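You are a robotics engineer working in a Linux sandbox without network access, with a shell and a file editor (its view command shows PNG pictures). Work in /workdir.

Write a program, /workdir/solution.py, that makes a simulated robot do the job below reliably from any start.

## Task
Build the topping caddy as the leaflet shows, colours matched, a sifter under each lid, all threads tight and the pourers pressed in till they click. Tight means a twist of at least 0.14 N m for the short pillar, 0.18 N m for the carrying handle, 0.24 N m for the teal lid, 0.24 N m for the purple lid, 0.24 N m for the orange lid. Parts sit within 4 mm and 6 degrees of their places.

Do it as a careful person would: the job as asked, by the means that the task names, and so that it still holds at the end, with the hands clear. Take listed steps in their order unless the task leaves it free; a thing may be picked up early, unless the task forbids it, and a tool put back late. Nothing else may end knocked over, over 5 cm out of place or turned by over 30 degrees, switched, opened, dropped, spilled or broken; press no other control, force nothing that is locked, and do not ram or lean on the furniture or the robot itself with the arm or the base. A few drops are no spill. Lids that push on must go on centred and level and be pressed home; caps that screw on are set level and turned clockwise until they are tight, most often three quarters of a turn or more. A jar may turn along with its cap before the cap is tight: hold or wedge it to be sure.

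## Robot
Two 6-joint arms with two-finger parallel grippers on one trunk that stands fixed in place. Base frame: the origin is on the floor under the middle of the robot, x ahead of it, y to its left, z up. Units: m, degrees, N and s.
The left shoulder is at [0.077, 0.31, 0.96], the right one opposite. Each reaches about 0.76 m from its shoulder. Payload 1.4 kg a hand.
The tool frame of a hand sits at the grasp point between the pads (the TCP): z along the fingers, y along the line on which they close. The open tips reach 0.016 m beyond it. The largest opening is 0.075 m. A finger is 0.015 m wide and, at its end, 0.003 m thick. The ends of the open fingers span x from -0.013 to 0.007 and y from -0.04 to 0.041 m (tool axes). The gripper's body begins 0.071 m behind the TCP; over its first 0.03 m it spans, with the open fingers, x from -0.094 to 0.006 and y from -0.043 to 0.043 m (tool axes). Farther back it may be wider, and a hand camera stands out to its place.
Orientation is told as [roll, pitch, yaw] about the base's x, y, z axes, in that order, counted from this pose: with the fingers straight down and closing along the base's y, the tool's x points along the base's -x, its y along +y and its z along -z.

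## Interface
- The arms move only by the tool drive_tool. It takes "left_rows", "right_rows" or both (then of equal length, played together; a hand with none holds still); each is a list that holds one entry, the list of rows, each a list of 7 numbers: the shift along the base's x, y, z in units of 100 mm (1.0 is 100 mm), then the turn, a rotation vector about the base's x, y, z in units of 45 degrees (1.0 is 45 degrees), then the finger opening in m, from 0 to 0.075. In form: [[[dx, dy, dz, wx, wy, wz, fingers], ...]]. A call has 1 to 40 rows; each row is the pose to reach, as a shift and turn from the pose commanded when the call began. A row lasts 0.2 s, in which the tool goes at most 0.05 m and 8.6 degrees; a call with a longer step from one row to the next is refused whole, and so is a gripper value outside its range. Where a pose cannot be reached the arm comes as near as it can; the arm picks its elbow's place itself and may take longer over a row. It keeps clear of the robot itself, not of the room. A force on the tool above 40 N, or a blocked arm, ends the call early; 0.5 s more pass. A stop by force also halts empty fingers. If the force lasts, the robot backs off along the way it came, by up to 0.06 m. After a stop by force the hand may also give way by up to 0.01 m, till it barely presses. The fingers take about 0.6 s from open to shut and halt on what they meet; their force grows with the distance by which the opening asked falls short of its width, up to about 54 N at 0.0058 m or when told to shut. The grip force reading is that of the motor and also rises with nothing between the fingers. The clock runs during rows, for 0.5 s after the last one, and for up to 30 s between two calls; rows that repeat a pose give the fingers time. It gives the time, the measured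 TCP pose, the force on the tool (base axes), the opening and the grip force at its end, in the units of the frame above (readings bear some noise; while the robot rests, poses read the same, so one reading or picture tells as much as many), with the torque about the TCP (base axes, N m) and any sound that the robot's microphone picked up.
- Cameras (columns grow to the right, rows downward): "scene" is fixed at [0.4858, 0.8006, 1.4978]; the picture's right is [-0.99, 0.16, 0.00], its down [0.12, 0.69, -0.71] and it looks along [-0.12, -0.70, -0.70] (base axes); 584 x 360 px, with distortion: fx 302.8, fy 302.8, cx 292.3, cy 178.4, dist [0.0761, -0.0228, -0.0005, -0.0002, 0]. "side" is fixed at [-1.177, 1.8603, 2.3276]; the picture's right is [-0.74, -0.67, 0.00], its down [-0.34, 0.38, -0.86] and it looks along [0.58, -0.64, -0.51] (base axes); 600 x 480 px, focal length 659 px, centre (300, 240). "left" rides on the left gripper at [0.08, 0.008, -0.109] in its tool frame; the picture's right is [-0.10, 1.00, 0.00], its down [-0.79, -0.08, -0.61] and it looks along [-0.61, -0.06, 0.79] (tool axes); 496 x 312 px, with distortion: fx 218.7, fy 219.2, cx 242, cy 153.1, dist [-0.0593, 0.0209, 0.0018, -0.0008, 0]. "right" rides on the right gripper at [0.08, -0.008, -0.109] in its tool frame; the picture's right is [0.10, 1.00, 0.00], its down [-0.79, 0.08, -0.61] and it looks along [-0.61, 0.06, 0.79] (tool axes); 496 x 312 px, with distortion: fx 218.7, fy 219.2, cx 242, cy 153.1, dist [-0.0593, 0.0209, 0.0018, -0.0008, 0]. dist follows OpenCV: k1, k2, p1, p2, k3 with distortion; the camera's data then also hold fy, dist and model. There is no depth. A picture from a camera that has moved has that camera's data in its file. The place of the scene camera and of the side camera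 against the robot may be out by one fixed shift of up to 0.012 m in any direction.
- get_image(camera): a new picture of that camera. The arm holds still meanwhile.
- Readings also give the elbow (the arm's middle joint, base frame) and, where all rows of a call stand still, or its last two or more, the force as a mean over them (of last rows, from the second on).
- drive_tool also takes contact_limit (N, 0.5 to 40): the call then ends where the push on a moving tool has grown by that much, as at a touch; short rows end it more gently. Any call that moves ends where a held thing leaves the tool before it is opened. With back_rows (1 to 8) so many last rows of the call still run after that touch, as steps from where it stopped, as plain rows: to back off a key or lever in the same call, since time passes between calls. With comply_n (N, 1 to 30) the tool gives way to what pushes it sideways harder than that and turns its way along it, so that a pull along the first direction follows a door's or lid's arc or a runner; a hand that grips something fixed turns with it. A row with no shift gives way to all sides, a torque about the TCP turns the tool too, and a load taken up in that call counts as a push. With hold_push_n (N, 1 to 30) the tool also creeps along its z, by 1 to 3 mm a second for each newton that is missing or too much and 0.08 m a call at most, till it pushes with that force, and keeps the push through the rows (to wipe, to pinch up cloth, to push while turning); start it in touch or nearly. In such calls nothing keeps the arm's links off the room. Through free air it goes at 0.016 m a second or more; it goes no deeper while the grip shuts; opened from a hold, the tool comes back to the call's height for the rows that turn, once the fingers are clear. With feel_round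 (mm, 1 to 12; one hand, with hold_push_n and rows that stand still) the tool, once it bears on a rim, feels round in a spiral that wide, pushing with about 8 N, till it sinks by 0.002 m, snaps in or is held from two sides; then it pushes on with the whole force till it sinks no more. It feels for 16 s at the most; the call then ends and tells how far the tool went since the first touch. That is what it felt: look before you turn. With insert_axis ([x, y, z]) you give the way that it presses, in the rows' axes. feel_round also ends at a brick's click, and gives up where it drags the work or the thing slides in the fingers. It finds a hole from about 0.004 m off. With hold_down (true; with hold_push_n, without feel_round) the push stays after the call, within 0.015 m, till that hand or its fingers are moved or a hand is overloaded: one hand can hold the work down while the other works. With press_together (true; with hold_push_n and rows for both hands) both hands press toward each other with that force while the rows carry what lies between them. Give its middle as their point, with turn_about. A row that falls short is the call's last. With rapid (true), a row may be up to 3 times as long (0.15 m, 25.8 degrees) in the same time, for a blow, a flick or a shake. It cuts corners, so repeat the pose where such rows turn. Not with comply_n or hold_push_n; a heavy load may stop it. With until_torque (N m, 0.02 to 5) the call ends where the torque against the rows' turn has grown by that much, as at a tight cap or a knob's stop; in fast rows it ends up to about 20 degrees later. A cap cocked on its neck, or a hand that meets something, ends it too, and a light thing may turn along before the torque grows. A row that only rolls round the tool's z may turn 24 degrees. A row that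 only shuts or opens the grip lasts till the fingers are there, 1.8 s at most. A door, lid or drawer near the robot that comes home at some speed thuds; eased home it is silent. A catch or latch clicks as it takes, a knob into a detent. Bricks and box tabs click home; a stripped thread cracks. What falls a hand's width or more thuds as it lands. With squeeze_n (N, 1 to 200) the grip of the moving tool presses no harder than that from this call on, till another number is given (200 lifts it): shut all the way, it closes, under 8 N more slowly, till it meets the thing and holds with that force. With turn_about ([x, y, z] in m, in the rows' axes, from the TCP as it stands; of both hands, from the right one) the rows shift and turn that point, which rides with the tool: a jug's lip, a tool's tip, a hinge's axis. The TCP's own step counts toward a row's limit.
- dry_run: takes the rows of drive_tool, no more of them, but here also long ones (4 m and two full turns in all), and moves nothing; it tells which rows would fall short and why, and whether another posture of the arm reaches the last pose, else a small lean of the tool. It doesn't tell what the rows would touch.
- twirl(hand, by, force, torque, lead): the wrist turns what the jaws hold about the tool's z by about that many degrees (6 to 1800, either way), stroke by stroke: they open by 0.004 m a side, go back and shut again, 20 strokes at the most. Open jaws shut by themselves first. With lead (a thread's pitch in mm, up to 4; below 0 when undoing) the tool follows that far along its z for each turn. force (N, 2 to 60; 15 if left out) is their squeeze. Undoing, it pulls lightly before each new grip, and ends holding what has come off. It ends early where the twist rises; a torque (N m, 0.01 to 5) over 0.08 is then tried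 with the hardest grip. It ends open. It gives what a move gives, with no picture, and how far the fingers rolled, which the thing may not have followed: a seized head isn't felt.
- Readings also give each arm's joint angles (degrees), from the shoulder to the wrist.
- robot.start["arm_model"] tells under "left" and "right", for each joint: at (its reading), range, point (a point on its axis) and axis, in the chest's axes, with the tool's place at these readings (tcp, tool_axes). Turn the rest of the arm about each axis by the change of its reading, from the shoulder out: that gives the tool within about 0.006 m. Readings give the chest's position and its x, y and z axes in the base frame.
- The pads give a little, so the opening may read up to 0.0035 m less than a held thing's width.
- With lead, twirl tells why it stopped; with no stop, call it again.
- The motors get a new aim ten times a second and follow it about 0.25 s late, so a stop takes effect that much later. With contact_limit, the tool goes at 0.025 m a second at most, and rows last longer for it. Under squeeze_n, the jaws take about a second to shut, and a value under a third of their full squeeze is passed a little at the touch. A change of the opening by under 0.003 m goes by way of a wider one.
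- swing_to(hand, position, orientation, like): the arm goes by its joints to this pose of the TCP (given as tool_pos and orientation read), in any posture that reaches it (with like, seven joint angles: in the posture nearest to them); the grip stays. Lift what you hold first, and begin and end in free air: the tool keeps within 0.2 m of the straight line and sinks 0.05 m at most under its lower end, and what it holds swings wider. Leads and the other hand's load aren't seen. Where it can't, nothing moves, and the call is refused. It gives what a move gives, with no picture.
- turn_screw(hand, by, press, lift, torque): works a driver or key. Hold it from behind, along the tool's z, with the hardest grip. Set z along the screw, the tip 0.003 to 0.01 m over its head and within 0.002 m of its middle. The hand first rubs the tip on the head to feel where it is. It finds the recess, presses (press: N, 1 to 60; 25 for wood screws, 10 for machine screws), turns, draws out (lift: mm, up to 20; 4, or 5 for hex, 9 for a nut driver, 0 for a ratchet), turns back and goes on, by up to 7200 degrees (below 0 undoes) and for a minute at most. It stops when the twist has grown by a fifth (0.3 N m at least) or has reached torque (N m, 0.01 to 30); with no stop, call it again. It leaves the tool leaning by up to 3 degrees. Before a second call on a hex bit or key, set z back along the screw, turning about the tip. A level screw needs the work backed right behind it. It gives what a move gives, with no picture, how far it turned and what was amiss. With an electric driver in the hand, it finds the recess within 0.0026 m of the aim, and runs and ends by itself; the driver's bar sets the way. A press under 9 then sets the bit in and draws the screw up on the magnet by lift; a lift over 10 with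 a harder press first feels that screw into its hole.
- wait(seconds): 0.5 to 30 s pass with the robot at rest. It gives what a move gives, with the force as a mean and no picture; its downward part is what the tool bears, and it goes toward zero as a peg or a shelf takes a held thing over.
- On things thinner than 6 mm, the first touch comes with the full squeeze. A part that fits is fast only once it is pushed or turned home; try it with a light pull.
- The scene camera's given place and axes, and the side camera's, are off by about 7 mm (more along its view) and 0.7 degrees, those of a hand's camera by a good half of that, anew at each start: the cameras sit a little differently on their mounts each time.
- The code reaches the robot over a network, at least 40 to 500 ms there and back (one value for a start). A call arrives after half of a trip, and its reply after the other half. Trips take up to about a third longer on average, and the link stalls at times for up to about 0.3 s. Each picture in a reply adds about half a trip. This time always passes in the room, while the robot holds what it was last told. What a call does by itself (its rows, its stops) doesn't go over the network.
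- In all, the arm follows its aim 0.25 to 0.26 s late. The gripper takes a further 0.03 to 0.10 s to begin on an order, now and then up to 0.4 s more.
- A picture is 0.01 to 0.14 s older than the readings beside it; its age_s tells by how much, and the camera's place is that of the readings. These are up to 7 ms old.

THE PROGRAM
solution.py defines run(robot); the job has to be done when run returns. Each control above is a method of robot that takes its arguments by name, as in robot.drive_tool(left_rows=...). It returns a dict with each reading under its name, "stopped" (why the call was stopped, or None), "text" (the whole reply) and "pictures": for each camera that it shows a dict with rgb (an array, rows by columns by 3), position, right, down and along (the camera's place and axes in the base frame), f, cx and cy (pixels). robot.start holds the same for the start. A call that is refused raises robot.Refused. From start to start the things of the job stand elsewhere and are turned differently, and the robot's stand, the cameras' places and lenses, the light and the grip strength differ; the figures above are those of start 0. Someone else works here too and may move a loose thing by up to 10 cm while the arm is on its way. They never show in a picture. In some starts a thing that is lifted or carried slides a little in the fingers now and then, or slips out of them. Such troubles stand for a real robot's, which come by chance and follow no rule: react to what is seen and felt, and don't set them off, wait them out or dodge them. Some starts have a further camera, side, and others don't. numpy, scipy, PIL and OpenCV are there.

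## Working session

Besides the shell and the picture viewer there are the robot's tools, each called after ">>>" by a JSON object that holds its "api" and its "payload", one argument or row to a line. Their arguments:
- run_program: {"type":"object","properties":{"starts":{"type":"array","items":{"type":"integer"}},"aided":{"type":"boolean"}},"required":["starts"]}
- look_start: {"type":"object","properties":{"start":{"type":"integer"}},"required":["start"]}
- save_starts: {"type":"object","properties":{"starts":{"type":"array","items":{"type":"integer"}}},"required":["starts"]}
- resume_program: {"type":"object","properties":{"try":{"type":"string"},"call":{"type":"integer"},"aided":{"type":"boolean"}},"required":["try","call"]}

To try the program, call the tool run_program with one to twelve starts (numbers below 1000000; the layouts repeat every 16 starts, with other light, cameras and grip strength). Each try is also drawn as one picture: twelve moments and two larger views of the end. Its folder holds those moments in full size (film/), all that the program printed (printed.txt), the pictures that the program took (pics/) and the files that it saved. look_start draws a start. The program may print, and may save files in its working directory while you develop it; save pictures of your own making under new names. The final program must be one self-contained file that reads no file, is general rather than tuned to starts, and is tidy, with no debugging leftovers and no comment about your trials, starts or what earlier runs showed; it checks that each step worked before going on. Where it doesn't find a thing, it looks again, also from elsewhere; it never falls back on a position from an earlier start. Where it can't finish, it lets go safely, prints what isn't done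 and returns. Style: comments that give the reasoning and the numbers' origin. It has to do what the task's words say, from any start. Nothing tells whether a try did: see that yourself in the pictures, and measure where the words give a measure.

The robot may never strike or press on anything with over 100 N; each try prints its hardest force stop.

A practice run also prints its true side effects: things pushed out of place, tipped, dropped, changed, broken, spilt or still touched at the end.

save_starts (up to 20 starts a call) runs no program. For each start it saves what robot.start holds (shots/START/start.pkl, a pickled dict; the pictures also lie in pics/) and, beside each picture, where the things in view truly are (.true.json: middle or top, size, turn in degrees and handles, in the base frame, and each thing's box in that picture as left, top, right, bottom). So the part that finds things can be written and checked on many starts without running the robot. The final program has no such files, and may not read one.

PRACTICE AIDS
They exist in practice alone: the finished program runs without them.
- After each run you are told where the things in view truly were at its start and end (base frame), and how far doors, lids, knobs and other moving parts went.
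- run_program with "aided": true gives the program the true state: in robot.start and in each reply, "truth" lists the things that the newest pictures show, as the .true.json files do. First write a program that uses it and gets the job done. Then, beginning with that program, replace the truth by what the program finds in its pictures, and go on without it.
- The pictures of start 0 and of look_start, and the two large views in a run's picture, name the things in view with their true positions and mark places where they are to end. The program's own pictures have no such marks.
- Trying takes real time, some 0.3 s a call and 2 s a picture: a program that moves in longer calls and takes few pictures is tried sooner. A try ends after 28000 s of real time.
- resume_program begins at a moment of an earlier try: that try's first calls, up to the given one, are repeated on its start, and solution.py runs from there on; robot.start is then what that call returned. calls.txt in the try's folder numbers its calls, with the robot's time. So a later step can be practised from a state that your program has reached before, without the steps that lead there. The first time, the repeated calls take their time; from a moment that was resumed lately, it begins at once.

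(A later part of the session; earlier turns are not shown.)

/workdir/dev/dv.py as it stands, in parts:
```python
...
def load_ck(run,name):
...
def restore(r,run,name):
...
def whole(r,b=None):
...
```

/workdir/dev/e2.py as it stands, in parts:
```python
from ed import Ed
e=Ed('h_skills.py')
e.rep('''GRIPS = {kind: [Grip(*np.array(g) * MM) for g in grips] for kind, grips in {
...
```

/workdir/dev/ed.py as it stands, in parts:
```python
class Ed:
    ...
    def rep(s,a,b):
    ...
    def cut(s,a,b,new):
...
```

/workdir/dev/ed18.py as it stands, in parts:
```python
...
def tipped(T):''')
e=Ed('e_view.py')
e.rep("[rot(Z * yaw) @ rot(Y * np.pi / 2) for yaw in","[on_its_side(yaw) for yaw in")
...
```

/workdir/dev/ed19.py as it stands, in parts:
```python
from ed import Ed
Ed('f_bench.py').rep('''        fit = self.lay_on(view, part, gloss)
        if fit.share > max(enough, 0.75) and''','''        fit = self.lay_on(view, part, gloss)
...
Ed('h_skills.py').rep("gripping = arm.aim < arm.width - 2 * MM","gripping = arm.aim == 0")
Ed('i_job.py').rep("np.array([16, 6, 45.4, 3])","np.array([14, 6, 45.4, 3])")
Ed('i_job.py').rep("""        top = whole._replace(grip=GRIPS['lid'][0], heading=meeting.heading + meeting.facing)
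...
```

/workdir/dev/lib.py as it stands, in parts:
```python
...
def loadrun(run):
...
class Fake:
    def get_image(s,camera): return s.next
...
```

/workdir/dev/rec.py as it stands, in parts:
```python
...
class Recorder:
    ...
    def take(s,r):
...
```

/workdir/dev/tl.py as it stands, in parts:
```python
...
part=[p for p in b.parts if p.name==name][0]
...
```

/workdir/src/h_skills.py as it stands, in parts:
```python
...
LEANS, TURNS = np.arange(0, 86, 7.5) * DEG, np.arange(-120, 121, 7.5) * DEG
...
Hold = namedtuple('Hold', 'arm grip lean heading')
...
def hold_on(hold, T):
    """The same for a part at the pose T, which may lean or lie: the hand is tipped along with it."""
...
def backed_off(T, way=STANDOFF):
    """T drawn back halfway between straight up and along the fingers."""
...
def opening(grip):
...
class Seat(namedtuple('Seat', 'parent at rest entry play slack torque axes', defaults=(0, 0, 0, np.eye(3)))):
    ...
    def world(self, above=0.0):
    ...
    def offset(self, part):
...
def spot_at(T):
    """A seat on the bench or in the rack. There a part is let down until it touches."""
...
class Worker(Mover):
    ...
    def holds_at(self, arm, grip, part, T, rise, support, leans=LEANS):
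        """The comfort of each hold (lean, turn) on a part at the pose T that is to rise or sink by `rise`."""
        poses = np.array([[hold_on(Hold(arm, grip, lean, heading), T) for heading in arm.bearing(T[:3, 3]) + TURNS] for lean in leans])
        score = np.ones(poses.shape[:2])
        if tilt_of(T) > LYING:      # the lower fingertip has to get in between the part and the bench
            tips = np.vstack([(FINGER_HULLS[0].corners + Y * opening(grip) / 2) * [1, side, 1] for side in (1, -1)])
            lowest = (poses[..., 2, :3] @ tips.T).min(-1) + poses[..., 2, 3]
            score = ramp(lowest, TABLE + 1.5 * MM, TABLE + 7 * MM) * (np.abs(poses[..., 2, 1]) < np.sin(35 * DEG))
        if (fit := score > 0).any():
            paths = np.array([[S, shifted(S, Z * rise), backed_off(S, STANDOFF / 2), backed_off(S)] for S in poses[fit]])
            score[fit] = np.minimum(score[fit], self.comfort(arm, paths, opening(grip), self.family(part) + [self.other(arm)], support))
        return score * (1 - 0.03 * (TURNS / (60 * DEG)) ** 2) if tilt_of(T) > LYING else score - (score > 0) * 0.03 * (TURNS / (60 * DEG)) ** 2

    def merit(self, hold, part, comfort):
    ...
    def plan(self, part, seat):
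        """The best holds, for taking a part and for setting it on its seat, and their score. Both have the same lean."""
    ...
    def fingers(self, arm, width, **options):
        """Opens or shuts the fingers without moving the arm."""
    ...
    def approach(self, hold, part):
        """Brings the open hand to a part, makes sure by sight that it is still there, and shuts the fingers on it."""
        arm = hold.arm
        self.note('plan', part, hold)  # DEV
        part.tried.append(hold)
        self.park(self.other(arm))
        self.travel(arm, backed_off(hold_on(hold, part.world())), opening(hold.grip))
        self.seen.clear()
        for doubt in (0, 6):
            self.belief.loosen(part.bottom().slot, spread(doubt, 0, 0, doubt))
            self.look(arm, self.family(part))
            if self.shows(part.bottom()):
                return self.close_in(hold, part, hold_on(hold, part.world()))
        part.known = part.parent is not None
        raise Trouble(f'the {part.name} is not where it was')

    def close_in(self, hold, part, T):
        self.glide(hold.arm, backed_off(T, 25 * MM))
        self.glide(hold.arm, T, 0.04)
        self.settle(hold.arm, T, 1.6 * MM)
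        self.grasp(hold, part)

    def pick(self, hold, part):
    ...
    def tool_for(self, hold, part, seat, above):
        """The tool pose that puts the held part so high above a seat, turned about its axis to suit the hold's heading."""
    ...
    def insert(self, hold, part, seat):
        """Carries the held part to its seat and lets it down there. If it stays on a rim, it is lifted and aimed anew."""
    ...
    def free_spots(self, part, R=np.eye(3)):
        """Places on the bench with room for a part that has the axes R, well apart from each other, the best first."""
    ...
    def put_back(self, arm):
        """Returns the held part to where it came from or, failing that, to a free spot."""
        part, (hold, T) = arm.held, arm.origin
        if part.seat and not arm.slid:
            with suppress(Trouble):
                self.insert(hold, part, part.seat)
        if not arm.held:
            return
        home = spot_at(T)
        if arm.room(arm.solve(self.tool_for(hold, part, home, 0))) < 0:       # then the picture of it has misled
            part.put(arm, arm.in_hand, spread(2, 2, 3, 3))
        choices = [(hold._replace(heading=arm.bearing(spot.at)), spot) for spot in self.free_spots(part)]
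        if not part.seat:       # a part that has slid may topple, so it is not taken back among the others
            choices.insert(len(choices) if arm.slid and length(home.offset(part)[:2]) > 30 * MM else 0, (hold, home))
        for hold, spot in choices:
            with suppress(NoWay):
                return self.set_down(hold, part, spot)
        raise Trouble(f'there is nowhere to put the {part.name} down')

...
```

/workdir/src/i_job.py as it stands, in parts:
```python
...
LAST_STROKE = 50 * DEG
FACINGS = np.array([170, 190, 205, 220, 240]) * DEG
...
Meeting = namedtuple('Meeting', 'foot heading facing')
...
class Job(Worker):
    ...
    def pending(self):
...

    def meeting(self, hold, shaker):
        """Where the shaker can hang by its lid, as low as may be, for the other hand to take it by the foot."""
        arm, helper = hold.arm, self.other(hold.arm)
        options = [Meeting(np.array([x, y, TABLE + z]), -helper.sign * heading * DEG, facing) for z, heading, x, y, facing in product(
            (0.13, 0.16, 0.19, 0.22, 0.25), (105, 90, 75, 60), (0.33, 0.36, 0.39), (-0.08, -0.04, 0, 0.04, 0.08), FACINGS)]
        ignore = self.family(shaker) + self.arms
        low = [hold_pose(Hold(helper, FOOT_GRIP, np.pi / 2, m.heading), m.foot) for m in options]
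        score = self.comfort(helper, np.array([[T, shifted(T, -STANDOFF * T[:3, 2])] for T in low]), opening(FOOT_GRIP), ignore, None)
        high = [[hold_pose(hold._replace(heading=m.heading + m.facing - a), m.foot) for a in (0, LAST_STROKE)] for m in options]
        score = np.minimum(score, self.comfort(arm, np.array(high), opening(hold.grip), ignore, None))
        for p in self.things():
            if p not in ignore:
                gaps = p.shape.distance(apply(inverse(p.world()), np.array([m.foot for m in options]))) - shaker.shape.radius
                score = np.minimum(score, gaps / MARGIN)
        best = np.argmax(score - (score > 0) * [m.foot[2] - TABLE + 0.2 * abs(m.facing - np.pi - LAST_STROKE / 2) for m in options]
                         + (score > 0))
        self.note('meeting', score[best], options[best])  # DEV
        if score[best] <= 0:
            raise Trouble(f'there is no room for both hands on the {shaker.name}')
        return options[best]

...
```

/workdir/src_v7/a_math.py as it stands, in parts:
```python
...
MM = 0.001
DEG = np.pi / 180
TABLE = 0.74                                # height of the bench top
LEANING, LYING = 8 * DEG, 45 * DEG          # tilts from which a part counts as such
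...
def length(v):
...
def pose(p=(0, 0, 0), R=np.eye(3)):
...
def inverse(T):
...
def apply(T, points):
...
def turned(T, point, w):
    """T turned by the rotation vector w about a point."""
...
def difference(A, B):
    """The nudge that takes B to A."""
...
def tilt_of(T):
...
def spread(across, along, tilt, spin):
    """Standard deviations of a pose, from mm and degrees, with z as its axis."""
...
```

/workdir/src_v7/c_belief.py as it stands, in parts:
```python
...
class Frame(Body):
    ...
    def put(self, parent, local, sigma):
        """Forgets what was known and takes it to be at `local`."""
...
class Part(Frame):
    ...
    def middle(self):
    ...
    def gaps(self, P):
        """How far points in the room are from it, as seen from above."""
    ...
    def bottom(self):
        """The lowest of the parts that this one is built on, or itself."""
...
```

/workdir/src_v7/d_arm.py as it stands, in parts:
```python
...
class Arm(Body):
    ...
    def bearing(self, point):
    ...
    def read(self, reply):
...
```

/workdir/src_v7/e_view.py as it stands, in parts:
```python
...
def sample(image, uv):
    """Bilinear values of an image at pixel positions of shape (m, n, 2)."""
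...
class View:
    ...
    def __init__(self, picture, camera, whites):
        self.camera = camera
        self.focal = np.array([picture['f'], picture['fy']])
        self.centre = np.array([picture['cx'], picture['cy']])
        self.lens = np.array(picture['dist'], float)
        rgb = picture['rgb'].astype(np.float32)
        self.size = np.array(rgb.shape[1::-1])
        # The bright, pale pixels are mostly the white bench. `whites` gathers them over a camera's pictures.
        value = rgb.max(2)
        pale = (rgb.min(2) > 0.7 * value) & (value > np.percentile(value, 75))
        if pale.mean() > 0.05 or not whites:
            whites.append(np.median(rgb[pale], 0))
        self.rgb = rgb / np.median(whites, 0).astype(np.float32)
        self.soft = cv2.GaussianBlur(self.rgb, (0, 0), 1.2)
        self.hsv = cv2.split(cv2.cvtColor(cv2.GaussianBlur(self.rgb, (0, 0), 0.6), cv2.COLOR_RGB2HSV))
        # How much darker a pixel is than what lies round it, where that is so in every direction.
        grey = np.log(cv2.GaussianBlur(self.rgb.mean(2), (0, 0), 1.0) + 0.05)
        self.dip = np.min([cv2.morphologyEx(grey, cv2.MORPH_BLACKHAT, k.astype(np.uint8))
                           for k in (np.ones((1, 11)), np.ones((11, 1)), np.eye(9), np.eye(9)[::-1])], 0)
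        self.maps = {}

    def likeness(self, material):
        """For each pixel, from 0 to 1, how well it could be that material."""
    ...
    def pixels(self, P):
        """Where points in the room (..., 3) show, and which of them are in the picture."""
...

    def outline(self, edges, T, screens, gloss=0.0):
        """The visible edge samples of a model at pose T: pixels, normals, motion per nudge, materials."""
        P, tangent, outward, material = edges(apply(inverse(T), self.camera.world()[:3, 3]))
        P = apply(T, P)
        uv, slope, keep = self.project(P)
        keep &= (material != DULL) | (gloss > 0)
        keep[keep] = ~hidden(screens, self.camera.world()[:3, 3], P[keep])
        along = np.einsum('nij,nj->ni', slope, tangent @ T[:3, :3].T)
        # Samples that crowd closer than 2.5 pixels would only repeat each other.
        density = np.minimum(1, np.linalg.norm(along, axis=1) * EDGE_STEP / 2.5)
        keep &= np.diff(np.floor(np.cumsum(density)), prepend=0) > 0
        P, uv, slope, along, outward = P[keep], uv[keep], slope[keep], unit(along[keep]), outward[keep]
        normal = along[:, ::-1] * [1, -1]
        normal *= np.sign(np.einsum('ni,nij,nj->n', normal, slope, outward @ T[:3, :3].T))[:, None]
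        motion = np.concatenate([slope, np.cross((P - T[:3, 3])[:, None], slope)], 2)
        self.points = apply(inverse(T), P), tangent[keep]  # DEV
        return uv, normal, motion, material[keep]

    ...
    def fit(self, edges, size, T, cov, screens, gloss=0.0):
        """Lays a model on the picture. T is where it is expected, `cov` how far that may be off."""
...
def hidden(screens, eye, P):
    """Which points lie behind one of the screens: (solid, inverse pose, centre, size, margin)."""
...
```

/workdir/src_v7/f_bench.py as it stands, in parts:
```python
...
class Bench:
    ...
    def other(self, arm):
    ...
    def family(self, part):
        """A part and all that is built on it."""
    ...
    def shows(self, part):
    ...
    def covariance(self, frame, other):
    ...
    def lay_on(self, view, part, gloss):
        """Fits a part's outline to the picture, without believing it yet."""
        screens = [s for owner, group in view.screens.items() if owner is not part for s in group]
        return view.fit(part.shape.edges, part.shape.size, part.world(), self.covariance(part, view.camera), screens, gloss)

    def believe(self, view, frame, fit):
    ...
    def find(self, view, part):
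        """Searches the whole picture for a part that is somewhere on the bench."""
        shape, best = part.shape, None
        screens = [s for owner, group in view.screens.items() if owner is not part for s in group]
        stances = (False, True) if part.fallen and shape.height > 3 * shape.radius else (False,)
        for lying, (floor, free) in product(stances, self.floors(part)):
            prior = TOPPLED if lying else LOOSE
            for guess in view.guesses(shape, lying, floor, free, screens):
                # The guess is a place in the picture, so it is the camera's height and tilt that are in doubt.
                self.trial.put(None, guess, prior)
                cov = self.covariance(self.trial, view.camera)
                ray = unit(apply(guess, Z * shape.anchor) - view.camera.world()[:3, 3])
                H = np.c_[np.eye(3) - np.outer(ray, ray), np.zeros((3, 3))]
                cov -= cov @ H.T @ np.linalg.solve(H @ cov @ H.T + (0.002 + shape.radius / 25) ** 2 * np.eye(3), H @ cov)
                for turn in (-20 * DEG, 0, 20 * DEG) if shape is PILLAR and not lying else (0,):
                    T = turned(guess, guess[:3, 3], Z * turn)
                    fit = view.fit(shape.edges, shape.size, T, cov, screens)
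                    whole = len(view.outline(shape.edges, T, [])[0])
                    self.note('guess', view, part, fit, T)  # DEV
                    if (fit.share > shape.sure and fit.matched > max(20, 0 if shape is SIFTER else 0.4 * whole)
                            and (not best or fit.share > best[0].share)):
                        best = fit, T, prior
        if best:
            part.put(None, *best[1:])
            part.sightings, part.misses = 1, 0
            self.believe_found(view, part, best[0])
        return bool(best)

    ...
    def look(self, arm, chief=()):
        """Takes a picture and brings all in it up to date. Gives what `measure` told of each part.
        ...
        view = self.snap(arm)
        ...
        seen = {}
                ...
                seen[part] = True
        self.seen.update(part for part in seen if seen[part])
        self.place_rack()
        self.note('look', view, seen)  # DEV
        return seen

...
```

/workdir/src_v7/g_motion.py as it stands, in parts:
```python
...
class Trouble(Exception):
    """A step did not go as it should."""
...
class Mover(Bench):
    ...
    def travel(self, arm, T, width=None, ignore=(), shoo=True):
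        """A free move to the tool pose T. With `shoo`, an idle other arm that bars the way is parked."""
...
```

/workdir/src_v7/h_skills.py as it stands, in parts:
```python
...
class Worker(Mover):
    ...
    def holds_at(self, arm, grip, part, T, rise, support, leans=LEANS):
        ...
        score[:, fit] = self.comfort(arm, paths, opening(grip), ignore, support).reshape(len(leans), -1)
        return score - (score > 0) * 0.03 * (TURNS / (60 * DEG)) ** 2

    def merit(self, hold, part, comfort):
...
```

```bash
cd /workdir/dev; cat > e3.py <<'EOF'
from ed import Ed
e=Ed('h_skills.py')
e.rep('''        return score * (1 - 0.03 * (TURNS / (60 * DEG)) ** 2) if tilt_of(T) > LYING else score - (score > 0) * 0.03 * (TURNS / (60 * DEG)) ** 2
''','''        return score - (score > 0) * 0.03 * (TURNS / (60 * DEG)) ** 2
''')
EOF
PYTHONPATH=. python3 e3.py; cat tl.py pc.py; cat > ly.py <<'EOF'
from lib import *
ims=[]
for run,calls in (('038_start65',[443]),('038_start70',[668,680,697]),('038_start69',[446,464]),('038_start71',[639,657]),('038_start73',[1113])):
    st,log=loadrun(run)
    for c in calls:
        r=log[c-1][2]
        if not r.get('pictures'): print(run,c,'nopic'); continue
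        side,pic=list(r['pictures'].items())[0]
        for t in r['truth']:
            if 'shaker' in t['name'] and t['tilt']>60:
                l,tp,rt,bt=t['box'] if 'box' in t else (0,0,0,0); cx,cy=int((l+rt)/2),int((tp+bt)/2)
                im=np.pad(pic['rgb'],((70,70),(70,70),(0,0)))[cy:cy+140,cx:cx+140,::-1]
                ims.append(cv2.resize(im,None,fx=2.5,fy=2.5,interpolation=cv2.INTER_CUBIC)); print(run,c,t)
while len(ims)%3: ims.append(ims[0]*0)
cv2.imwrite('/workdir/v/ly.png',np.vstack([np.hstack(ims[i:i+3]) for i in range(0,len(ims),3)]))
EOF
python3 ly.py
```

```text
import lib,sys,time
from lib import *
run,ck,first,lastc,name=sys.argv[1],sys.argv[2],int(sys.argv[3]),int(sys.argv[4]),sys.argv[5]
st,log=loadrun(run); b=load_ck(run,ck); r=Fake(); b.robot=r; b.seen=set()
for p in b.parts+[b.rack]:
    p.__dict__.setdefault('fallen',False); p.tried=[]; p.__dict__.setdefault('fast',False)
for a in b.arms: a.pinch=0; a.slid=False; a.held=None
part=[p for p in b.parts if p.name==name][0]
def note(what,*a):
    if what=='guess' and a[1] is part and a[2].share>.5: print('      guess',apply(a[3],part.shape.centre),'tilt %.0f'%(tilt_of(a[3])/DEG),'%d/%d'%(a[2].matched,a[2].shown))
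b.note=note; b.lose(part); ims=[]
for i,(n,k,rep) in enumerate(log[first:lastc],first+1):
    if 'left_tool_pos' in rep:
        for a in b.arms: a.read(rep)
    if n=='get_image':
        r.next=rep; t0=time.process_time(); arm=b.left if k['camera']=='left' else b.right
        if len(sys.argv)>6: b.lose(part)
        seen=b.look(arm); c=compare(part,rep.get('truth') or [])
        print(i,k['camera'],'%.1fs'%(time.process_time()-t0),seen.get(part),part.known,part.sightings,c and (c[0].round(),c[1]['tilt'],c[1]['yaw']),'tilt %.0f'%(tilt_of(part.world())/DEG),'%.0f'%(np.arctan2(*part.world()[1::-1,2])/DEG))
        if len(ims)<6 and seen.get(part):
            v=View(rep['pictures'][k['camera']],arm.camera,arm.whites); ims.append(drawall(b,v,rep['pictures'][k['camera']],1))
if ims: cv2.imwrite('/workdir/v/a.png',np.vstack([np.hstack((ims+[0*ims[0]]*6)[j:j+3]) for j in (0,3)]))
import lib,sys
from lib import *
st,log=loadrun(sys.argv[1]); s=sys.argv[4]
for i in range(int(sys.argv[2]),int(sys.argv[3])+1):
    n,k,r=log[i-1]
    if s+'_tool_pos' in r:
        rows=k.get(s+'_rows'); 
        print(i,n,len(rows[0]) if rows else '',r['time_s'],r[s+'_tool_pos'],r[s+'_orientation'],r[s+'_grip_width'],r[s+'_gripper_force'],r[s+'_wrist_force'],(r['stopped'] or '')[:50],[l for l in r['text'].split('\n') if l.startswith('heard')],
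          [(t['centre'],t['tilt']) for t in r.get('truth') or [] if len(sys.argv)>5 and t['name']==sys.argv[5]])
038_start65 443 {'name': 'teal shaker', 'centre': [0.379, 0.399, 0.763], 'size': [0.047, 0.047, 0.088], 'yaw': 67.0, 'tilt': 90, 'foot_top_z': [0.734, 0.792]}
038_start70 668 {'name': 'teal shaker', 'centre': [0.388, 0.237, 0.764], 'size': [0.047, 0.047, 0.088], 'yaw': 39.0, 'tilt': 90, 'foot_top_z': [0.735, 0.792]}
038_start70 680 {'name': 'teal shaker', 'centre': [0.388, 0.237, 0.764], 'size': [0.047, 0.047, 0.088], 'yaw': 39.0, 'tilt': 90, 'foot_top_z': [0.735, 0.792]}
038_start70 697 {'name': 'teal shaker', 'centre': [0.356, 0.182, 0.764], 'size': [0.047, 0.047, 0.088], 'yaw': 91.0, 'tilt': 90, 'foot_top_z': [0.736, 0.791]}
038_start69 446 {'name': 'teal shaker', 'centre': [0.48, 0.385, 0.764], 'size': [0.047, 0.047, 0.088], 'yaw': -72.0, 'tilt': 90, 'foot_top_z': [0.734, 0.794]}
038_start69 464 {'name': 'teal shaker', 'centre': [0.348, 0.236, 0.764], 'size': [0.047, 0.047, 0.088], 'yaw': -89.0, 'tilt': 90, 'foot_top_z': [0.73, 0.797]}
038_start71 639 {'name': 'purple shaker', 'centre': [0.463, 0.219, 0.764], 'size': [0.047, 0.047, 0.088], 'yaw': -111.0, 'tilt': 90, 'foot_top_z': [0.731, 0.796]}
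038_start71 657 {'name': 'purple shaker', 'centre': [0.546, 0.239, 0.764], 'size': [0.047, 0.047, 0.088], 'yaw': 0.0, 'tilt': 90, 'foot_top_z': [0.73, 0.797]}
038_start73 1113 {'name': 'teal shaker', 'centre': [0.475, 0.305, 0.764], 'size': [0.047, 0.047, 0.088], 'yaw': -8.0, 'tilt': 90, 'foot_top_z': [0.732, 0.795]}
```

```bash
cd /workdir/dev; cat > ly.py <<'EOF'
from lib import *
ims=[]
for run,calls in (('038_start65',[443]),('038_start70',[668,680,697]),('038_start69',[446,464]),('038_start71',[639,657]),('038_start73',[1113])):
    st,log=loadrun(run)
    for c in calls:
        r=log[c-1][2]
        side,pic=list(r['pictures'].items())[0]
        for t in r['truth']:
            if 'shaker' in t['name'] and t['tilt']>60:
                d=np.array(t['centre'])-pic['position']; z=d@pic['along']; cx,cy=int(pic['cx']+pic['f']*(d@pic['right'])/z),int(pic['cy']+pic['f']*(d@pic['down'])/z)
                im=np.pad(pic['rgb'],((80,80),(80,80),(0,0)))[max(cy,0):max(cy,0)+160,max(cx,0):max(cx,0)+160,::-1]
                ims.append(cv2.resize(im,(400,400),interpolation=cv2.INTER_CUBIC))
while len(ims)%3: ims.append(ims[0]*0)
cv2.imwrite('/workdir/v/ly.png',np.vstack([np.hstack(ims[i:i+3]) for i in range(0,len(ims),3)]))
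EOF
python3 ly.py
```

```text
(no output)
```

View /workdir/v/ly.png

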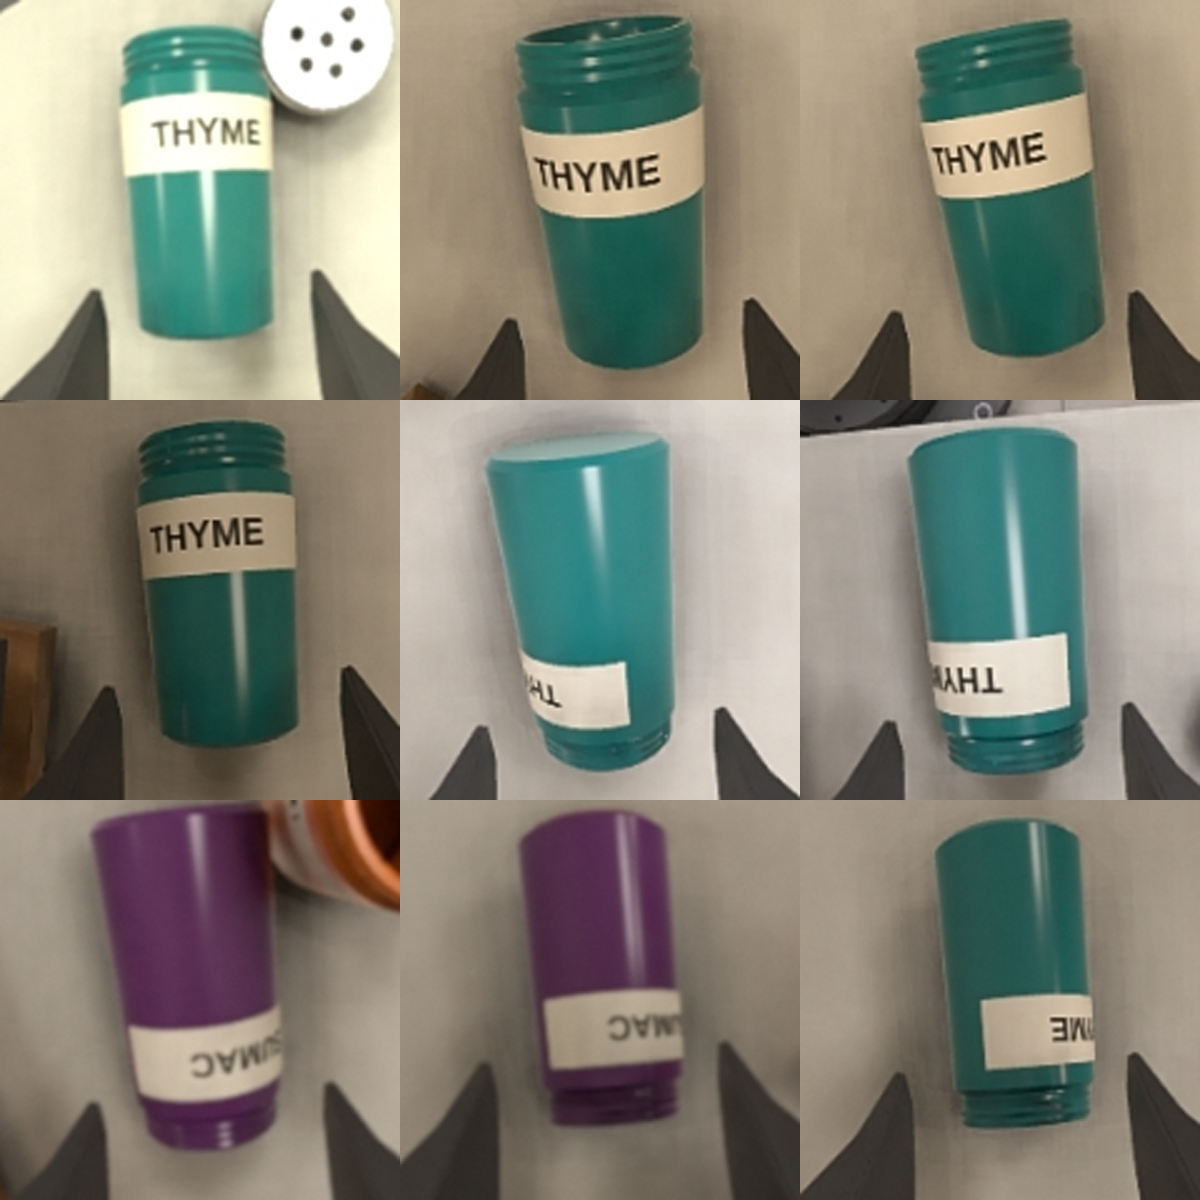

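```bash
cd /workdir/dev; cat > e4.py <<'EOF'
from ed import Ed
e=Ed('e_view.py')
e.rep('''    def outline(self, edges, T, screens, gloss=0.0):''','''    def reversed(self, shape, T, screens):
        """An open shaker's outline is much the same end for end, but its label and thread are in the upper half.
        True if, at the pose T, it is clearly the lower half that varies more along the axis."""
        eye = self.camera.world()[:3, 3]
        facing = np.arctan2(*apply(inverse(T), eye)[1::-1])
        a, z = np.meshgrid(facing + np.linspace(-45, 45, 13) * DEG, np.linspace(0.04, 0.96, 61) * shape.height, indexing='ij')
        P = apply(T, np.stack([shape.radius * np.cos(a), shape.radius * np.sin(a), z], -1))
        uv, shown = self.pixels(P)
        shown &= ~hidden(screens, eye, P.reshape(-1, 3)).reshape(shown.shape)
        steps = np.abs(np.diff(sample(self.rgb, uv), axis=1)).sum(2) * (shown[:, 1:] & shown[:, :-1] & shown[:, :0:-1] & shown[:, -2::-1])
        self.ratio = steps[:, :30].sum() / (steps[:, 30:].sum() + 1e-9), shown.mean()  # DEV
        return shown.mean() > 0.7 and steps[:, :30].sum() > 1.3 * steps[:, 30:].sum()

    def outline(self, edges, T, screens, gloss=0.0):''')
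e=Ed('f_bench.py')
e.rep('''        screens = [s for owner, group in view.screens.items() if owner is not part for s in group]
        return view.fit(part.shape.edges, part.shape.size, part.world(), self.covariance(part, view.camera), screens, gloss)
''','''        return view.fit(part.shape.edges, part.shape.size, part.world(), self.covariance(part, view.camera), view.before(part), gloss)
''')
e.rep('''        shape, best = part.shape, None
        screens = [s for owner, group in view.screens.items() if owner is not part for s in group]
''','''        shape, screens, best = part.shape, view.before(part), None
''')
e.rep('''        self.seen.update(part for part in seen if seen[part])
''','''        for shaker in self.shakers.values():
            T, shape = shaker.world(), shaker.shape
            if seen.get(shaker) and shape.kind == 'shaker' and tilt_of(T) > LYING and not shaker.parent and view.reversed(shape, T, view.before(shaker)):
                shaker.put(None, turned(T, shaker.middle(), Z * np.pi), spread(3, 1.5, 3, 3))
        self.seen.update(part for part in seen if seen[part])
''')
e=Ed('e_view.py')
e.rep('''        self.maps = {}

''','''        self.maps, self.screens = {}, {}

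    def before(self, part):
        """All that may hide this part."""
        return [screen for owner, group in self.screens.items() if owner is not part for screen in group]

''')
EOF
PYTHONPATH=. python3 e4.py; sed -i "s/'%.0f'%(np.arctan2(\*part.world()\[1::-1,2\])\/DEG))/'%.0f'%(np.arctan2(*part.world()[1::-1,2])\/DEG),np.round(getattr(LV[0],'ratio',0),2))/; s/^def note(what,\*a):/LV=[None]\ndef note(what,*a):\n    if what=='look': LV[0]=a[0]/" tl.py; for s in 65 70 69 71 73; do grep -E "DROP.*shaker shaker|checkpoint trouble" ../runs/038_start$s/log.txt | grep -A3 "DROP" | cut -c1-120; echo; done
```

```text
[421] DROP teal shaker shaker from [0.442 0.282 0.862] -> [379 399 763] 67.0 90
## checkpoint trouble421 call 421 t=927.8
## checkpoint trouble488 call 488 t=1054.8
## checkpoint trouble635 call 635 t=1345.4

[467] DROP orange shaker shaker from [ 0.352 -0.074  0.877] -> [355 -77 803] -76.0 16
## checkpoint trouble467 call 467 t=966.7
## checkpoint trouble565 call 565 t=1185.0
[656] DROP teal shaker shaker from [0.422 0.143 0.901] -> [388 237 764] 39.0 90
## checkpoint trouble656 call 656 t=1386.6
## checkpoint trouble669 call 669 t=1422.8
## checkpoint trouble783 call 783 t=1622.8

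[417] DROP teal shaker shaker from [0.449 0.272 0.873] -> [480 384 764] -72.0 90
## checkpoint trouble417 call 417 t=966.0
## checkpoint trouble611 call 611 t=1334.2
## checkpoint trouble751 call 751 t=1577.3

[367] DROP purple shaker shaker from [0.408 0.188 0.937] -> [463 219 764] -111.0 90
## checkpoint trouble367 call 367 t=907.2
## checkpoint trouble509 call 509 t=1163.0
## checkpoint trouble919 call 919 t=1927.5

[745] DROP purple shaker shaker from [0.416 0.016 0.882] -> [318 658  45] 170.0 3
## checkpoint trouble745 call 745 t=2000.0
## checkpoint trouble904 call 904 t=2291.4
[1091] DROP teal shaker shaker from [0.475 0.205 0.856] -> [475 305 764] -8.0 90
## checkpoint trouble1091 call 1091 t=2632.0
## checkpoint trouble1319 call 1319 t=3068.1
## checkpoint trouble1469 call 1469 t=3353.3
```

```bash
cd /workdir/dev; (python3 tl.py 038_start65 trouble421 421 444 "teal shaker" x; echo; python3 tl.py 038_start70 trouble656 656 700 "teal shaker" x; echo; python3 tl.py 038_start73 trouble1091 1091 1114 "teal shaker" x) 2>&1 | grep -v guess > /tmp/a.txt & (python3 tl.py 038_start69 trouble417 417 465 "teal shaker" x; echo;  python3 tl.py 038_start71 trouble509 600 658 "purple shaker" x) 2>&1 | grep -v guess > /tmp/b.txt; wait; cat /tmp/a.txt /tmp/b.txt | cut -c1-170
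```

```text
427 right 0.5s None False 11 (array([  64., -173.,   21.]), 90, 67.0) tilt 0 0 0
429 left 0.4s None False 11 (array([  64., -173.,   21.]), 90, 67.0) tilt 0 0 0
431 left 0.9s True True 1 (array([-8., -5.,  0.]), 90, 67.0) tilt 90 -21 [0.   0.18]
433 left 0.2s None False 1 (array([-8., -5., 21.]), 90, 67.0) tilt 0 0 0
435 left 0.5s None False 1 (array([-8., -5., 21.]), 90, 67.0) tilt 0 0 0
437 left 0.9s True True 1 (array([-5., -5., -0.]), 90, 67.0) tilt 91 -20 [0.   0.42]
439 left 1.1s True True 1 (array([-5., -2., -3.]), 90, 67.0) tilt 95 154 [0.05 1.  ]
443 left 1.6s True True 1 (array([-8., -3.,  0.]), 90, 67.0) tilt 90 156 [0.08 1.  ]

662 right 0.9s True True 1 (array([-3., -3.,  0.]), 90, 39.0) tilt 89 128 [16.47  1.  ]
664 left 1.0s None False 1 (array([-3., -3., 20.]), 90, 39.0) tilt 0 0 0
668 left 2.2s True True 1 (array([-2., -2., -5.]), 90, 39.0) tilt 95 129 [0.05 1.  ]
669 left 2.0s True True 1 (array([-3., -1., -4.]), 90, 39.0) tilt 94 129 [0.05 1.  ]
674 right 1.2s True True 1 (array([-4., -1., -0.]), 90, 39.0) tilt 89 130 [0.06 1.  ]
676 left 1.4s True True 1 (array([-2., -0., -3.]), 90, 39.0) tilt 93 127 [0.05 1.  ]
680 left 1.7s True True 1 (array([-5.,  1., -1.]), 90, 39.0) tilt 91 129 [0.06 1.  ]
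686 left 5.0s None False 1 (array([28., 57., -8.]), 88, 90.0) tilt 0 0 0
695 left 2.1s True True 1 (array([-4.,  0., -1.]), 90, 91.0) tilt 92 -179 [0.11 1.  ]
697 left 2.0s True True 1 (array([-4., -0., -1.]), 90, 91.0) tilt 91 -179 [0.07 1.  ]

1097 right 0.5s None False 100 (array([ -10., -151.,   20.]), 90, -8.0) tilt 0 0 0
1099 left 0.8s None False 100 (array([ -10., -151.,   20.]), 90, -8.0) tilt 0 0 0
1101 left 1.3s True True 1 (array([6., 2., 0.]), 90, -8.0) tilt 89 84 [0.04 1.  ]
1103 left 0.2s None False 1 (array([ 6.,  2., 20.]), 90, -8.0) tilt 0 0 0
1105 left 0.9s None False 1 (array([ 6.,  2., 20.]), 90, -8.0) tilt 0 0 0
1107 left 1.3s True True 1 (array([ 7.,  5., -0.]), 90, -8.0) tilt 89 83 [0.07 1.  ]
1109 left 1.2s True True 1 (array([ 7.,  3., -0.]), 90, -8.0) tilt 90 83 [0.09 1.  ]
1113 left 1.8s True True 1 (array([ 7.,  2., -2.]), 90, -8.0) tilt 92 82 [0.08 1.  ]
423 right 0.5s None False 10 (array([ -39., -140.,   20.]), 90, -72.0) tilt 0 0 0
425 left 0.4s None False 10 (array([ -39., -140.,   20.]), 90, -72.0) tilt 0 0 0
427 left 1.2s True True 1 (array([ 3., -8., -1.]), 90, -72.0) tilt 91 17 [12.  1.]
429 left 0.2s None False 1 (array([ 3., -8., 20.]), 90, -72.0) tilt 0 0 0
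431 left 0.4s None False 1 (array([ 3., -8., 20.]), 90, -72.0) tilt 0 0 0
433 left 1.4s True True 1 (array([ 4., -9.,  0.]), 90, -72.0) tilt 89 17 [0.04 1.  ]
435 left 1.5s True True 1 (array([ 4., -9., -0.]), 90, -72.0) tilt 89 17 [0.05 0.99]
439 left 2.3s True True 1 (array([ 3., -9.,  1.]), 90, -72.0) tilt 89 17 [25.12  1.  ]
441 left 1.1s None False 1 (array([ 3., -9., 20.]), 90, -72.0) tilt 0 0 0
443 left 0.7s None False 1 (array([ 3., -9., 20.]), 90, -72.0) tilt 0 0 0
446 left 1.8s None False 1 (array([ 3., -9., 20.]), 90, -72.0) tilt 0 0 0
452 left 5.3s None False 1 (array([135., 149.,  -9.]), 91, -91.0) tilt 0 0 0
462 left 2.0s None False 1 (array([135., 140.,  20.]), 90, -89.0) tilt 0 0 0
464 left 1.8s True True 1 (array([ 1., -6., -1.]), 90, -89.0) tilt 91 -0 [0.06 1.  ]

601 right 0.7s None False 22 (array([ 2.,  1., 20.]), 90, -111.0) tilt 0 0 0
603 right 0.5s None False 22 (array([ 2.,  1., 20.]), 90, -111.0) tilt 0 0 0
605 right 0.5s None False 22 (array([ 2.,  1., 20.]), 90, -111.0) tilt 0 0 0
607 right 0.5s None False 22 (array([ 2.,  1., 20.]), 90, -111.0) tilt 0 0 0
609 right 0.7s None False 22 (array([ 2.,  1., 20.]), 90, -111.0) tilt 0 0 0
611 right 0.4s None False 22 (array([ 2.,  1., 20.]), 90, -111.0) tilt 0 0 0
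614 left 0.8s True True 1 (array([ 1.,  7., -1.]), 90, -111.0) tilt 90 171 [6.65 0.28]
617 left 1.2s True True 1 (array([0., 4., 1.]), 90, -111.0) tilt 88 162 [16.78  0.39]
619 left 0.8s None False 1 (array([ 0.,  4., 20.]), 90, -111.0) tilt 0 0 0
621 left 0.8s None False 1 (array([ 0.,  4., 20.]), 90, -111.0) tilt 0 0 0
623 left 0.6s None False 1 (array([ 0.,  4., 20.]), 90, -111.0) tilt 0 0 0
626 right 1.5s None False 1 (array([ 0.,  4., 20.]), 90, -111.0) tilt 0 0 0
628 right 0.6s None False 1 (array([ 0.,  4., 20.]), 90, -111.0) tilt 0 0 0
630 right 0.4s None False 1 (array([ 0.,  4., 20.]), 90, -111.0) tilt 0 0 0
632 right 0.6s None False 1 (array([ 0.,  4., 20.]), 90, -111.0) tilt 0 0 0
634 right 0.5s None False 1 (array([ 0.,  4., 20.]), 90, -111.0) tilt 0 0 0
636 right 0.5s None False 1 (array([ 0.,  4., 20.]), 90, -111.0) tilt 0 0 0
639 left 2.2s True True 1 (array([2., 2., 1.]), 90, -111.0) tilt 89 -20 [0.08 1.  ]
645 left 6.0s None False 1 (array([-82., -18., -12.]), 90, -1.0) tilt 0 0 0
655 left 2.3s True True 1 (array([2., 1., 0.]), 90, 0.0) tilt 89 90 [0.09 1.  ]
657 left 2.1s True True 1 (array([ 2.,  0., -1.]), 90, 0.0) tilt 91 90 [0.09 1.  ]
```

```bash
cd /workdir/dev; cat > e5.py <<'EOF'
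from ed import Ed
e=Ed('h_skills.py')
e.rep('''        self.travel(arm, backed_off(hold_on(hold, part.world())), opening(hold.grip))
        self.seen.clear()
''','''        planned = hold_on(hold, part.world())
        self.travel(arm, backed_off(planned), opening(hold.grip))
        self.seen.clear()
''')
e.rep('''            if self.shows(part.bottom()):
                return self.close_in(hold, part, hold_on(hold, part.world()))
        part.known = part.parent is not None
        raise Trouble(f'the {part.name} is not where it was')
''','''            if self.shows(part.bottom()):
                break
        else:
            part.known = part.parent is not None
            raise Trouble(f'the {part.name} is not where it was')
        T = hold_on(hold, part.world())
        if (np.abs(difference(T, planned)) > np.repeat([30 * MM, 30 * DEG], 3)).any():
            raise Trouble(f'the {part.name} needs another hold')
        self.close_in(hold, part, T)
''')
e.rep('''        choices = [(hold._replace(heading=arm.bearing(spot.at)), spot) for spot in self.free_spots(part)]
        if not part.seat:       # a part that has slid may topple, so it is not taken back among the others
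            choices.insert(len(choices) if arm.slid and length(home.offset(part)[:2]) > 30 * MM else 0, (hold, home))
''','''        spots = sorted(self.free_spots(part)[:12], key=lambda spot: length(spot.offset(part)))
        choices = [(hold._replace(heading=arm.bearing(spot.at)), spot) for spot in spots]
        if not part.seat:
            # A part that has slid may topple, so it is not taken back among the others, nor to a narrow hole in the rack.
            risky = length(home.offset(part)[:2]) > 30 * MM or self.rack.known and self.rack.gaps(home.at[None])[0] <= 0
            choices.insert(len(choices) if arm.slid and risky else 0, (hold, home))
''')
e=Ed('i_job.py')
e.cut('''    def meeting(self''','''        ignore = self.family(shaker) + self.arms''','''    def meeting(self, hold, shaker):
        """Where the shaker can hang by its lid for the other hand to take it by the foot. That is as low as may be
        and, if there is room, right over its pocket: from anywhere else a fall would send it rolling off the bench."""
        arm, helper, pocket = hold.arm, self.other(hold.arm), shaker.seat.world()[:3, 3]
        places = [pocket[:2], *product((0.33, 0.36, 0.39), (-0.08, -0.04, 0, 0.04, 0.08))]
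        options = [Meeting(np.r_[place, TABLE + z], -helper.sign * heading * DEG, facing) for place, z, heading, facing in product(
            places, np.arange(0.16, 0.26, 0.015), (120, 105, 90, 75, 60), FACINGS)]
''')
e.rep('''        best = np.argmax(score - (score > 0) * [m.foot[2] - TABLE + 0.2 * abs(m.facing - np.pi - LAST_STROKE / 2) for m in options]
                         + (score > 0))
''','''        costs = [m.foot[2] - TABLE + 0.45 * (length((m.foot - pocket)[:2]) > 0) + 0.2 * abs(m.facing - np.pi - LAST_STROKE / 2)
                 for m in options]
        best = np.argmax(np.where(score > 0, score - costs, -np.inf))
''')
EOF
PYTHONPATH=. python3 e5.py; cat > mt.py <<'EOF'
from virt import *
exec(open('dv.py').read())
for d in sorted(glob.glob('/workdir/runs/037*')):
  for k in (17,20,23):
    try: b=load_ck(d.split('/')[-1],'done%d'%k)
    except Exception as x: print(d,k,'none'); continue
    step=b.pending()[0][1]; sh=step.part
    if sh.shape.kind!='closed shaker': continue
    seat=step.seat(); s,take,whole=b.plan(sh,seat); P=seat.world()[:3,3]; M=[]; t=time.time()
    b.note=lambda w,*a: M.append(a)
    m=b.meeting(whole,sh)
    print(d[-2:],sh.name[:6],P[:2].round(3),whole.arm.side,'%.0f %.0f'%(whole.lean/DEG,whole.heading/DEG),'%.2f'%M[0][0],(m.foot-P*[1,1,0]).round(3),'%.0f %.0f'%(m.heading/DEG,m.facing/DEG),'%.1fs'%(time.time()-t))
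EOF
python3 mt.py
```

```text
53 purple [0.37  0.023] left 45 -12 1.00 [-0.    0.    0.99] 75 240 0.7s
53 orange [ 0.352 -0.054] right 30 40 1.00 [-0.    0.    0.96] -90 170 0.7s
53 teal s [0.389 0.098] left 38 -47 1.00 [-0.059 -0.058  0.96 ] 90 220 0.7s
54 purple [0.369 0.012] left 45 -13 1.00 [0.   0.   0.99] 75 240 0.7s
54 orange [ 0.352 -0.064] right 30 39 1.00 [-0.    0.    0.96] -90 170 0.7s
54 teal s [0.386 0.088] left 30 -48 1.00 [-0.056 -0.128  0.945] 75 240 0.7s
55 purple [0.378 0.023] left 45 -11 1.00 [0.   0.   0.99] 75 240 0.7s
55 orange [ 0.36  -0.054] right 30 39 1.00 [0.   0.   0.96] -90 170 0.7s
55 teal s [0.396 0.098] left 38 -46 0.66 [-0.    0.    0.96] 75 240 0.7s
56 purple [ 0.36  -0.017] left 45 -17 1.00 [0.   0.   0.99] 75 240 0.9s
56 orange [ 0.341 -0.094] right 30 36 1.00 [-0.    0.    0.96] -90 170 0.7s
56 teal s [0.378 0.059] left 30 -52 0.58 [0.   0.   0.96] 75 240 0.8s
57 purple [ 0.391 -0.013] right 45 -19 1.00 [0.   0.   0.99] -75 170 0.8s
57 orange [ 0.367 -0.088] right 30 35 1.00 [0.    0.    0.945] -75 170 0.8s
57 teal s [0.415 0.061] left 38 -49 1.00 [-0.085 -0.021  0.96 ] 90 220 0.7s
58 purple [ 0.38  -0.007] left 45 -14 1.00 [-0.   -0.    0.99] 75 240 0.8s
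58 orange [ 0.362 -0.084] right 30 36 1.00 [ 0.   -0.    0.96] -90 170 0.7s
58 teal s [0.4   0.069] left 38 -49 0.75 [-0.    0.    0.96] 75 240 0.7s
59 purple [ 0.382 -0.005] left 45 -21 0.98 [0.   0.   0.99] 75 240 0.8s
59 orange [ 0.359 -0.079] right 30 36 1.00 [-0.     0.001  0.945] -75 170 0.7s
59 teal s [0.405 0.071] left 38 -49 1.00 [-0.075 -0.031  0.96 ] 90 220 0.7s
60 purple [0.389 0.05 ] left 45 -15 1.00 [0.   0.   0.99] 90 240 0.8s
/workdir/runs/037_start60 20 none
/workdir/runs/037_start60 23 none
61 purple [0.388 0.069] left 45 -13 1.00 [ 0.   -0.    0.99] 90 240 0.7s
61 orange [ 0.375 -0.008] right 30 43 0.69 [0.   0.   0.96] -75 170 0.8s
61 teal s [0.401 0.146] left 38 -39 0.79 [0.   0.   0.96] 90 240 0.7s
62 purple [0.369 0.016] left 45 -20 1.00 [0.   0.   0.99] 75 240 0.8s
62 orange [ 0.347 -0.059] right 30 40 1.00 [0.    0.    0.945] -75 170 0.8s
62 teal s [0.394 0.091] left 30 -55 1.00 [-0.064 -0.131  0.945] 75 240 0.7s
63 purple [0.38  0.009] left 45 -12 0.89 [ 0.    -0.     0.975] 75 240 0.8s
63 orange [ 0.368 -0.068] right 30 37 1.00 [-0.    0.    0.96] -90 170 0.8s
63 teal s [0.393 0.086] left 30 -48 0.84 [0.   0.   0.96] 90 240 0.7s
64 purple [0.371 0.011] left 45 -13 1.00 [0.   0.   0.99] 75 240 0.8s
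64 orange [ 0.353 -0.065] right 30 39 1.00 [-0.    0.    0.96] -90 170 0.8s
64 teal s [0.389 0.087] left 30 -48 1.00 [-0.059 -0.127  0.945] 75 240 0.9s
```

```bash
cd /workdir/dev; grep -E "checkpoint done(17|20|23)" ../runs/037_start55/log.txt; cat mk.py; cat x3.py; cat > x7.py <<'EOF'
# practice only: where does a closed shaker end if it falls at the meeting place?
def experiment(r):
    b=restore(r,'037_start55','done17'); rng=np.random.default_rng(int(time.time()))
    step=b.pending()[0][1]; sh=step.part
    for k in range(8):
        seat=step.seat(); s,take,whole=b.plan(sh,seat); arm=take.arm
        b.pick(take,sh); m=b.meeting(whole,sh)
        top=Hold(arm,whole.grip._replace(height=whole.grip.height-.08),whole.lean,m.heading+m.facing)
        goal=b.tool_for(top,sh,spot_at(pose(m.foot)),0)
        b.travel(arm,goal); print('at',tr(b,sh),'pocket',seat.world()[:3,3])
        arm.held=None; arm.load=0; b.fingers(arm,.056); r.wait(seconds=2); rep=r.get_image(camera=arm.side); print('DROP ->',tr(b,sh),flush=True)
        sh.put(b.base,pose(seat.at),spread(1,.3,.4,15)); b.fingers(arm,.066)
        t=[t for t in b.robot.latest if t['name']==sh.name]
        if not t or t[0]['tilt']>4 or abs(t[0]['centre'][2]-.796)>.004: break
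EOF
python3 mk.py x7.py
```

```text
## checkpoint done17 call 561 t=1159.2
## checkpoint done20 call 642 t=1331.5
## checkpoint done23 call 746 t=1532.5
# usage: mk.py experiment.py   -> solution.py runs dev/<experiment> on top of src
import sys
open('/workdir/solution.py','w').write(f'''import sys; sys.path.insert(0,'/workdir/dev')
import lib, rec, traceback
exec(compile(open('/workdir/dev/{sys.argv[1]}').read(),'{sys.argv[1]}','exec'),lib.__dict__)
def run(robot):
    r=rec.Recorder(robot)
    out=sys.stdout; sys.stdout=open('log.txt','w',buffering=1); end='ok'
    try: lib.experiment(r)
    except Exception as x: traceback.print_exc(file=sys.stdout); end=repr(x)[:150]
    finally: r.save(); sys.stdout.close(); sys.stdout=out; print(end)
''')
def experiment(r):
    whole(r)
```

>>> {"api": "resume_program", "payload": {
  "try": "037_start55",
  "call": 561,
  "aided": true
}}

```text
start 55: the program ran to its end; ended at 1254 s after 53 calls; force stops 0; side effects: none; picture: runs/040_start55/film.png
truly, at the start (base frame, m): caddy base middle [0.544, 0.068, 0.757], turned -107.0 degrees; guard plate middle [0.624, 0.365, 0.751], turned -88.0 degrees; green cruet middle [0.617, -0.211, 0.807], turned -108.0 degrees; red cruet middle [0.632, -0.334, 0.807], turned -95.0 degrees; yellow cruet middle [0.647, -0.129, 0.807], turned -108.0 degrees; teal shaker middle [0.458, 0.353, 0.784], turned -95.0 degrees; sifter insert middle [0.349, 0.22, 0.749], turned -73.0 degrees; purple shaker middle [0.463, 0.426, 0.784], turned -75.0 degrees; sifter insert middle [0.345, 0.304, 0.749], turned -67.0 degrees; orange shaker middle [0.438, 0.278, 0.784], turned -52.0 degrees; sifter insert middle [0.37, 0.443, 0.749], turned -28.0 degrees; short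 pillar middle [0.366, -0.156, 0.768], turned -59.0 degrees; carrying handle middle [0.535, -0.32, 0.813], turned -90.0 degrees; green pourer middle [0.535, -0.26, 0.776], turned -90.0 degrees; red pourer middle [0.535, -0.14, 0.776], turned -90.0 degrees; yellow pourer middle [0.535, -0.2, 0.776], turned -90.0 degrees
truly, at the end (base frame, m): caddy base middle [0.429, 0.012, 0.757], turned -102.0 degrees; guard plate middle [0.43, 0.012, 0.801], turned -102.0 degrees; green cruet middle [0.496, 0.077, 0.819], turned -35.0 degrees; red cruet middle [0.48, 0.002, 0.819], turned 64.0 degrees; yellow cruet middle [0.463, -0.076, 0.819], turned -95.0 degrees; teal shaker middle [0.397, 0.099, 0.796], turned -55.0 degrees; sifter insert middle [0.364, 0.009, 0.845], turned 26.0 degrees; purple shaker middle [0.375, 0.02, 0.803], turned 22.0 degrees; sifter insert middle [0.397, 0.099, 0.841], turned -98.0 degrees; orange shaker middle [0.362, -0.052, 0.796], turned -55.0 degrees; sifter insert middle [0.362, -0.052, 0.841], turned -101.0 degrees; short pillar middle [0.429, 0.012, 0.793], turned 4.0 degrees; carrying handle middle [0.429, 0.012, 0.879], turned -34.0 degrees; green pourer middle [0.496, 0.077, 0.903], turned -54.0 degrees; red pourer middle [0.48, 0.002, 0.903], turned -73.0 degrees; yellow pourer middle [0.463, -0.076, 0.903], turned -73.0 degrees
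ok
```

```bash
cd /workdir; grep -vE "see |doubt" runs/040_start55/log.txt | cut -c1-170; head -c 300 solution.py
```

```text
[0] plan purple shaker left h 86 lean 45 head -11 tilt 0
[12]    meeting 1.00 [0.378 0.022 0.99 ] 75 240
at [ 378   23 1035] -61.0 0 pocket [0.378 0.022 0.751]
[14]     ['heard: thud']
DROP -> [380  23 796] -67.0 0
[17] plan purple shaker right h 86 lean 45 head -15 tilt 0
[30]    meeting 1.00 [0.378 0.022 0.99 ] -75 170
at [ 377   23 1036] 42.0 0 pocket [0.378 0.022 0.751]
DROP -> [378  23 796] 51.0 0
[35] plan purple shaker left h 86 lean 60 head -19 tilt 0
[48]    meeting 1.00 [0.378 0.022 0.99 ] 75 240
at [ 377   23 1030] 25.0 0 pocket [0.378 0.022 0.751]
DROP -> [375  20 803] 22.0 21
import sys; sys.path.insert(0,'/workdir/dev')
import lib, rec, traceback
exec(compile(open('/workdir/dev/x7.py').read(),'x7.py','exec'),lib.__dict__)
def run(robot):
    r=rec.Recorder(robot)
    out=sys.stdout; sys.stdout=open('log.txt','w',buffering=1); end='ok'
    try: lib.experiment(r)
    exce
```

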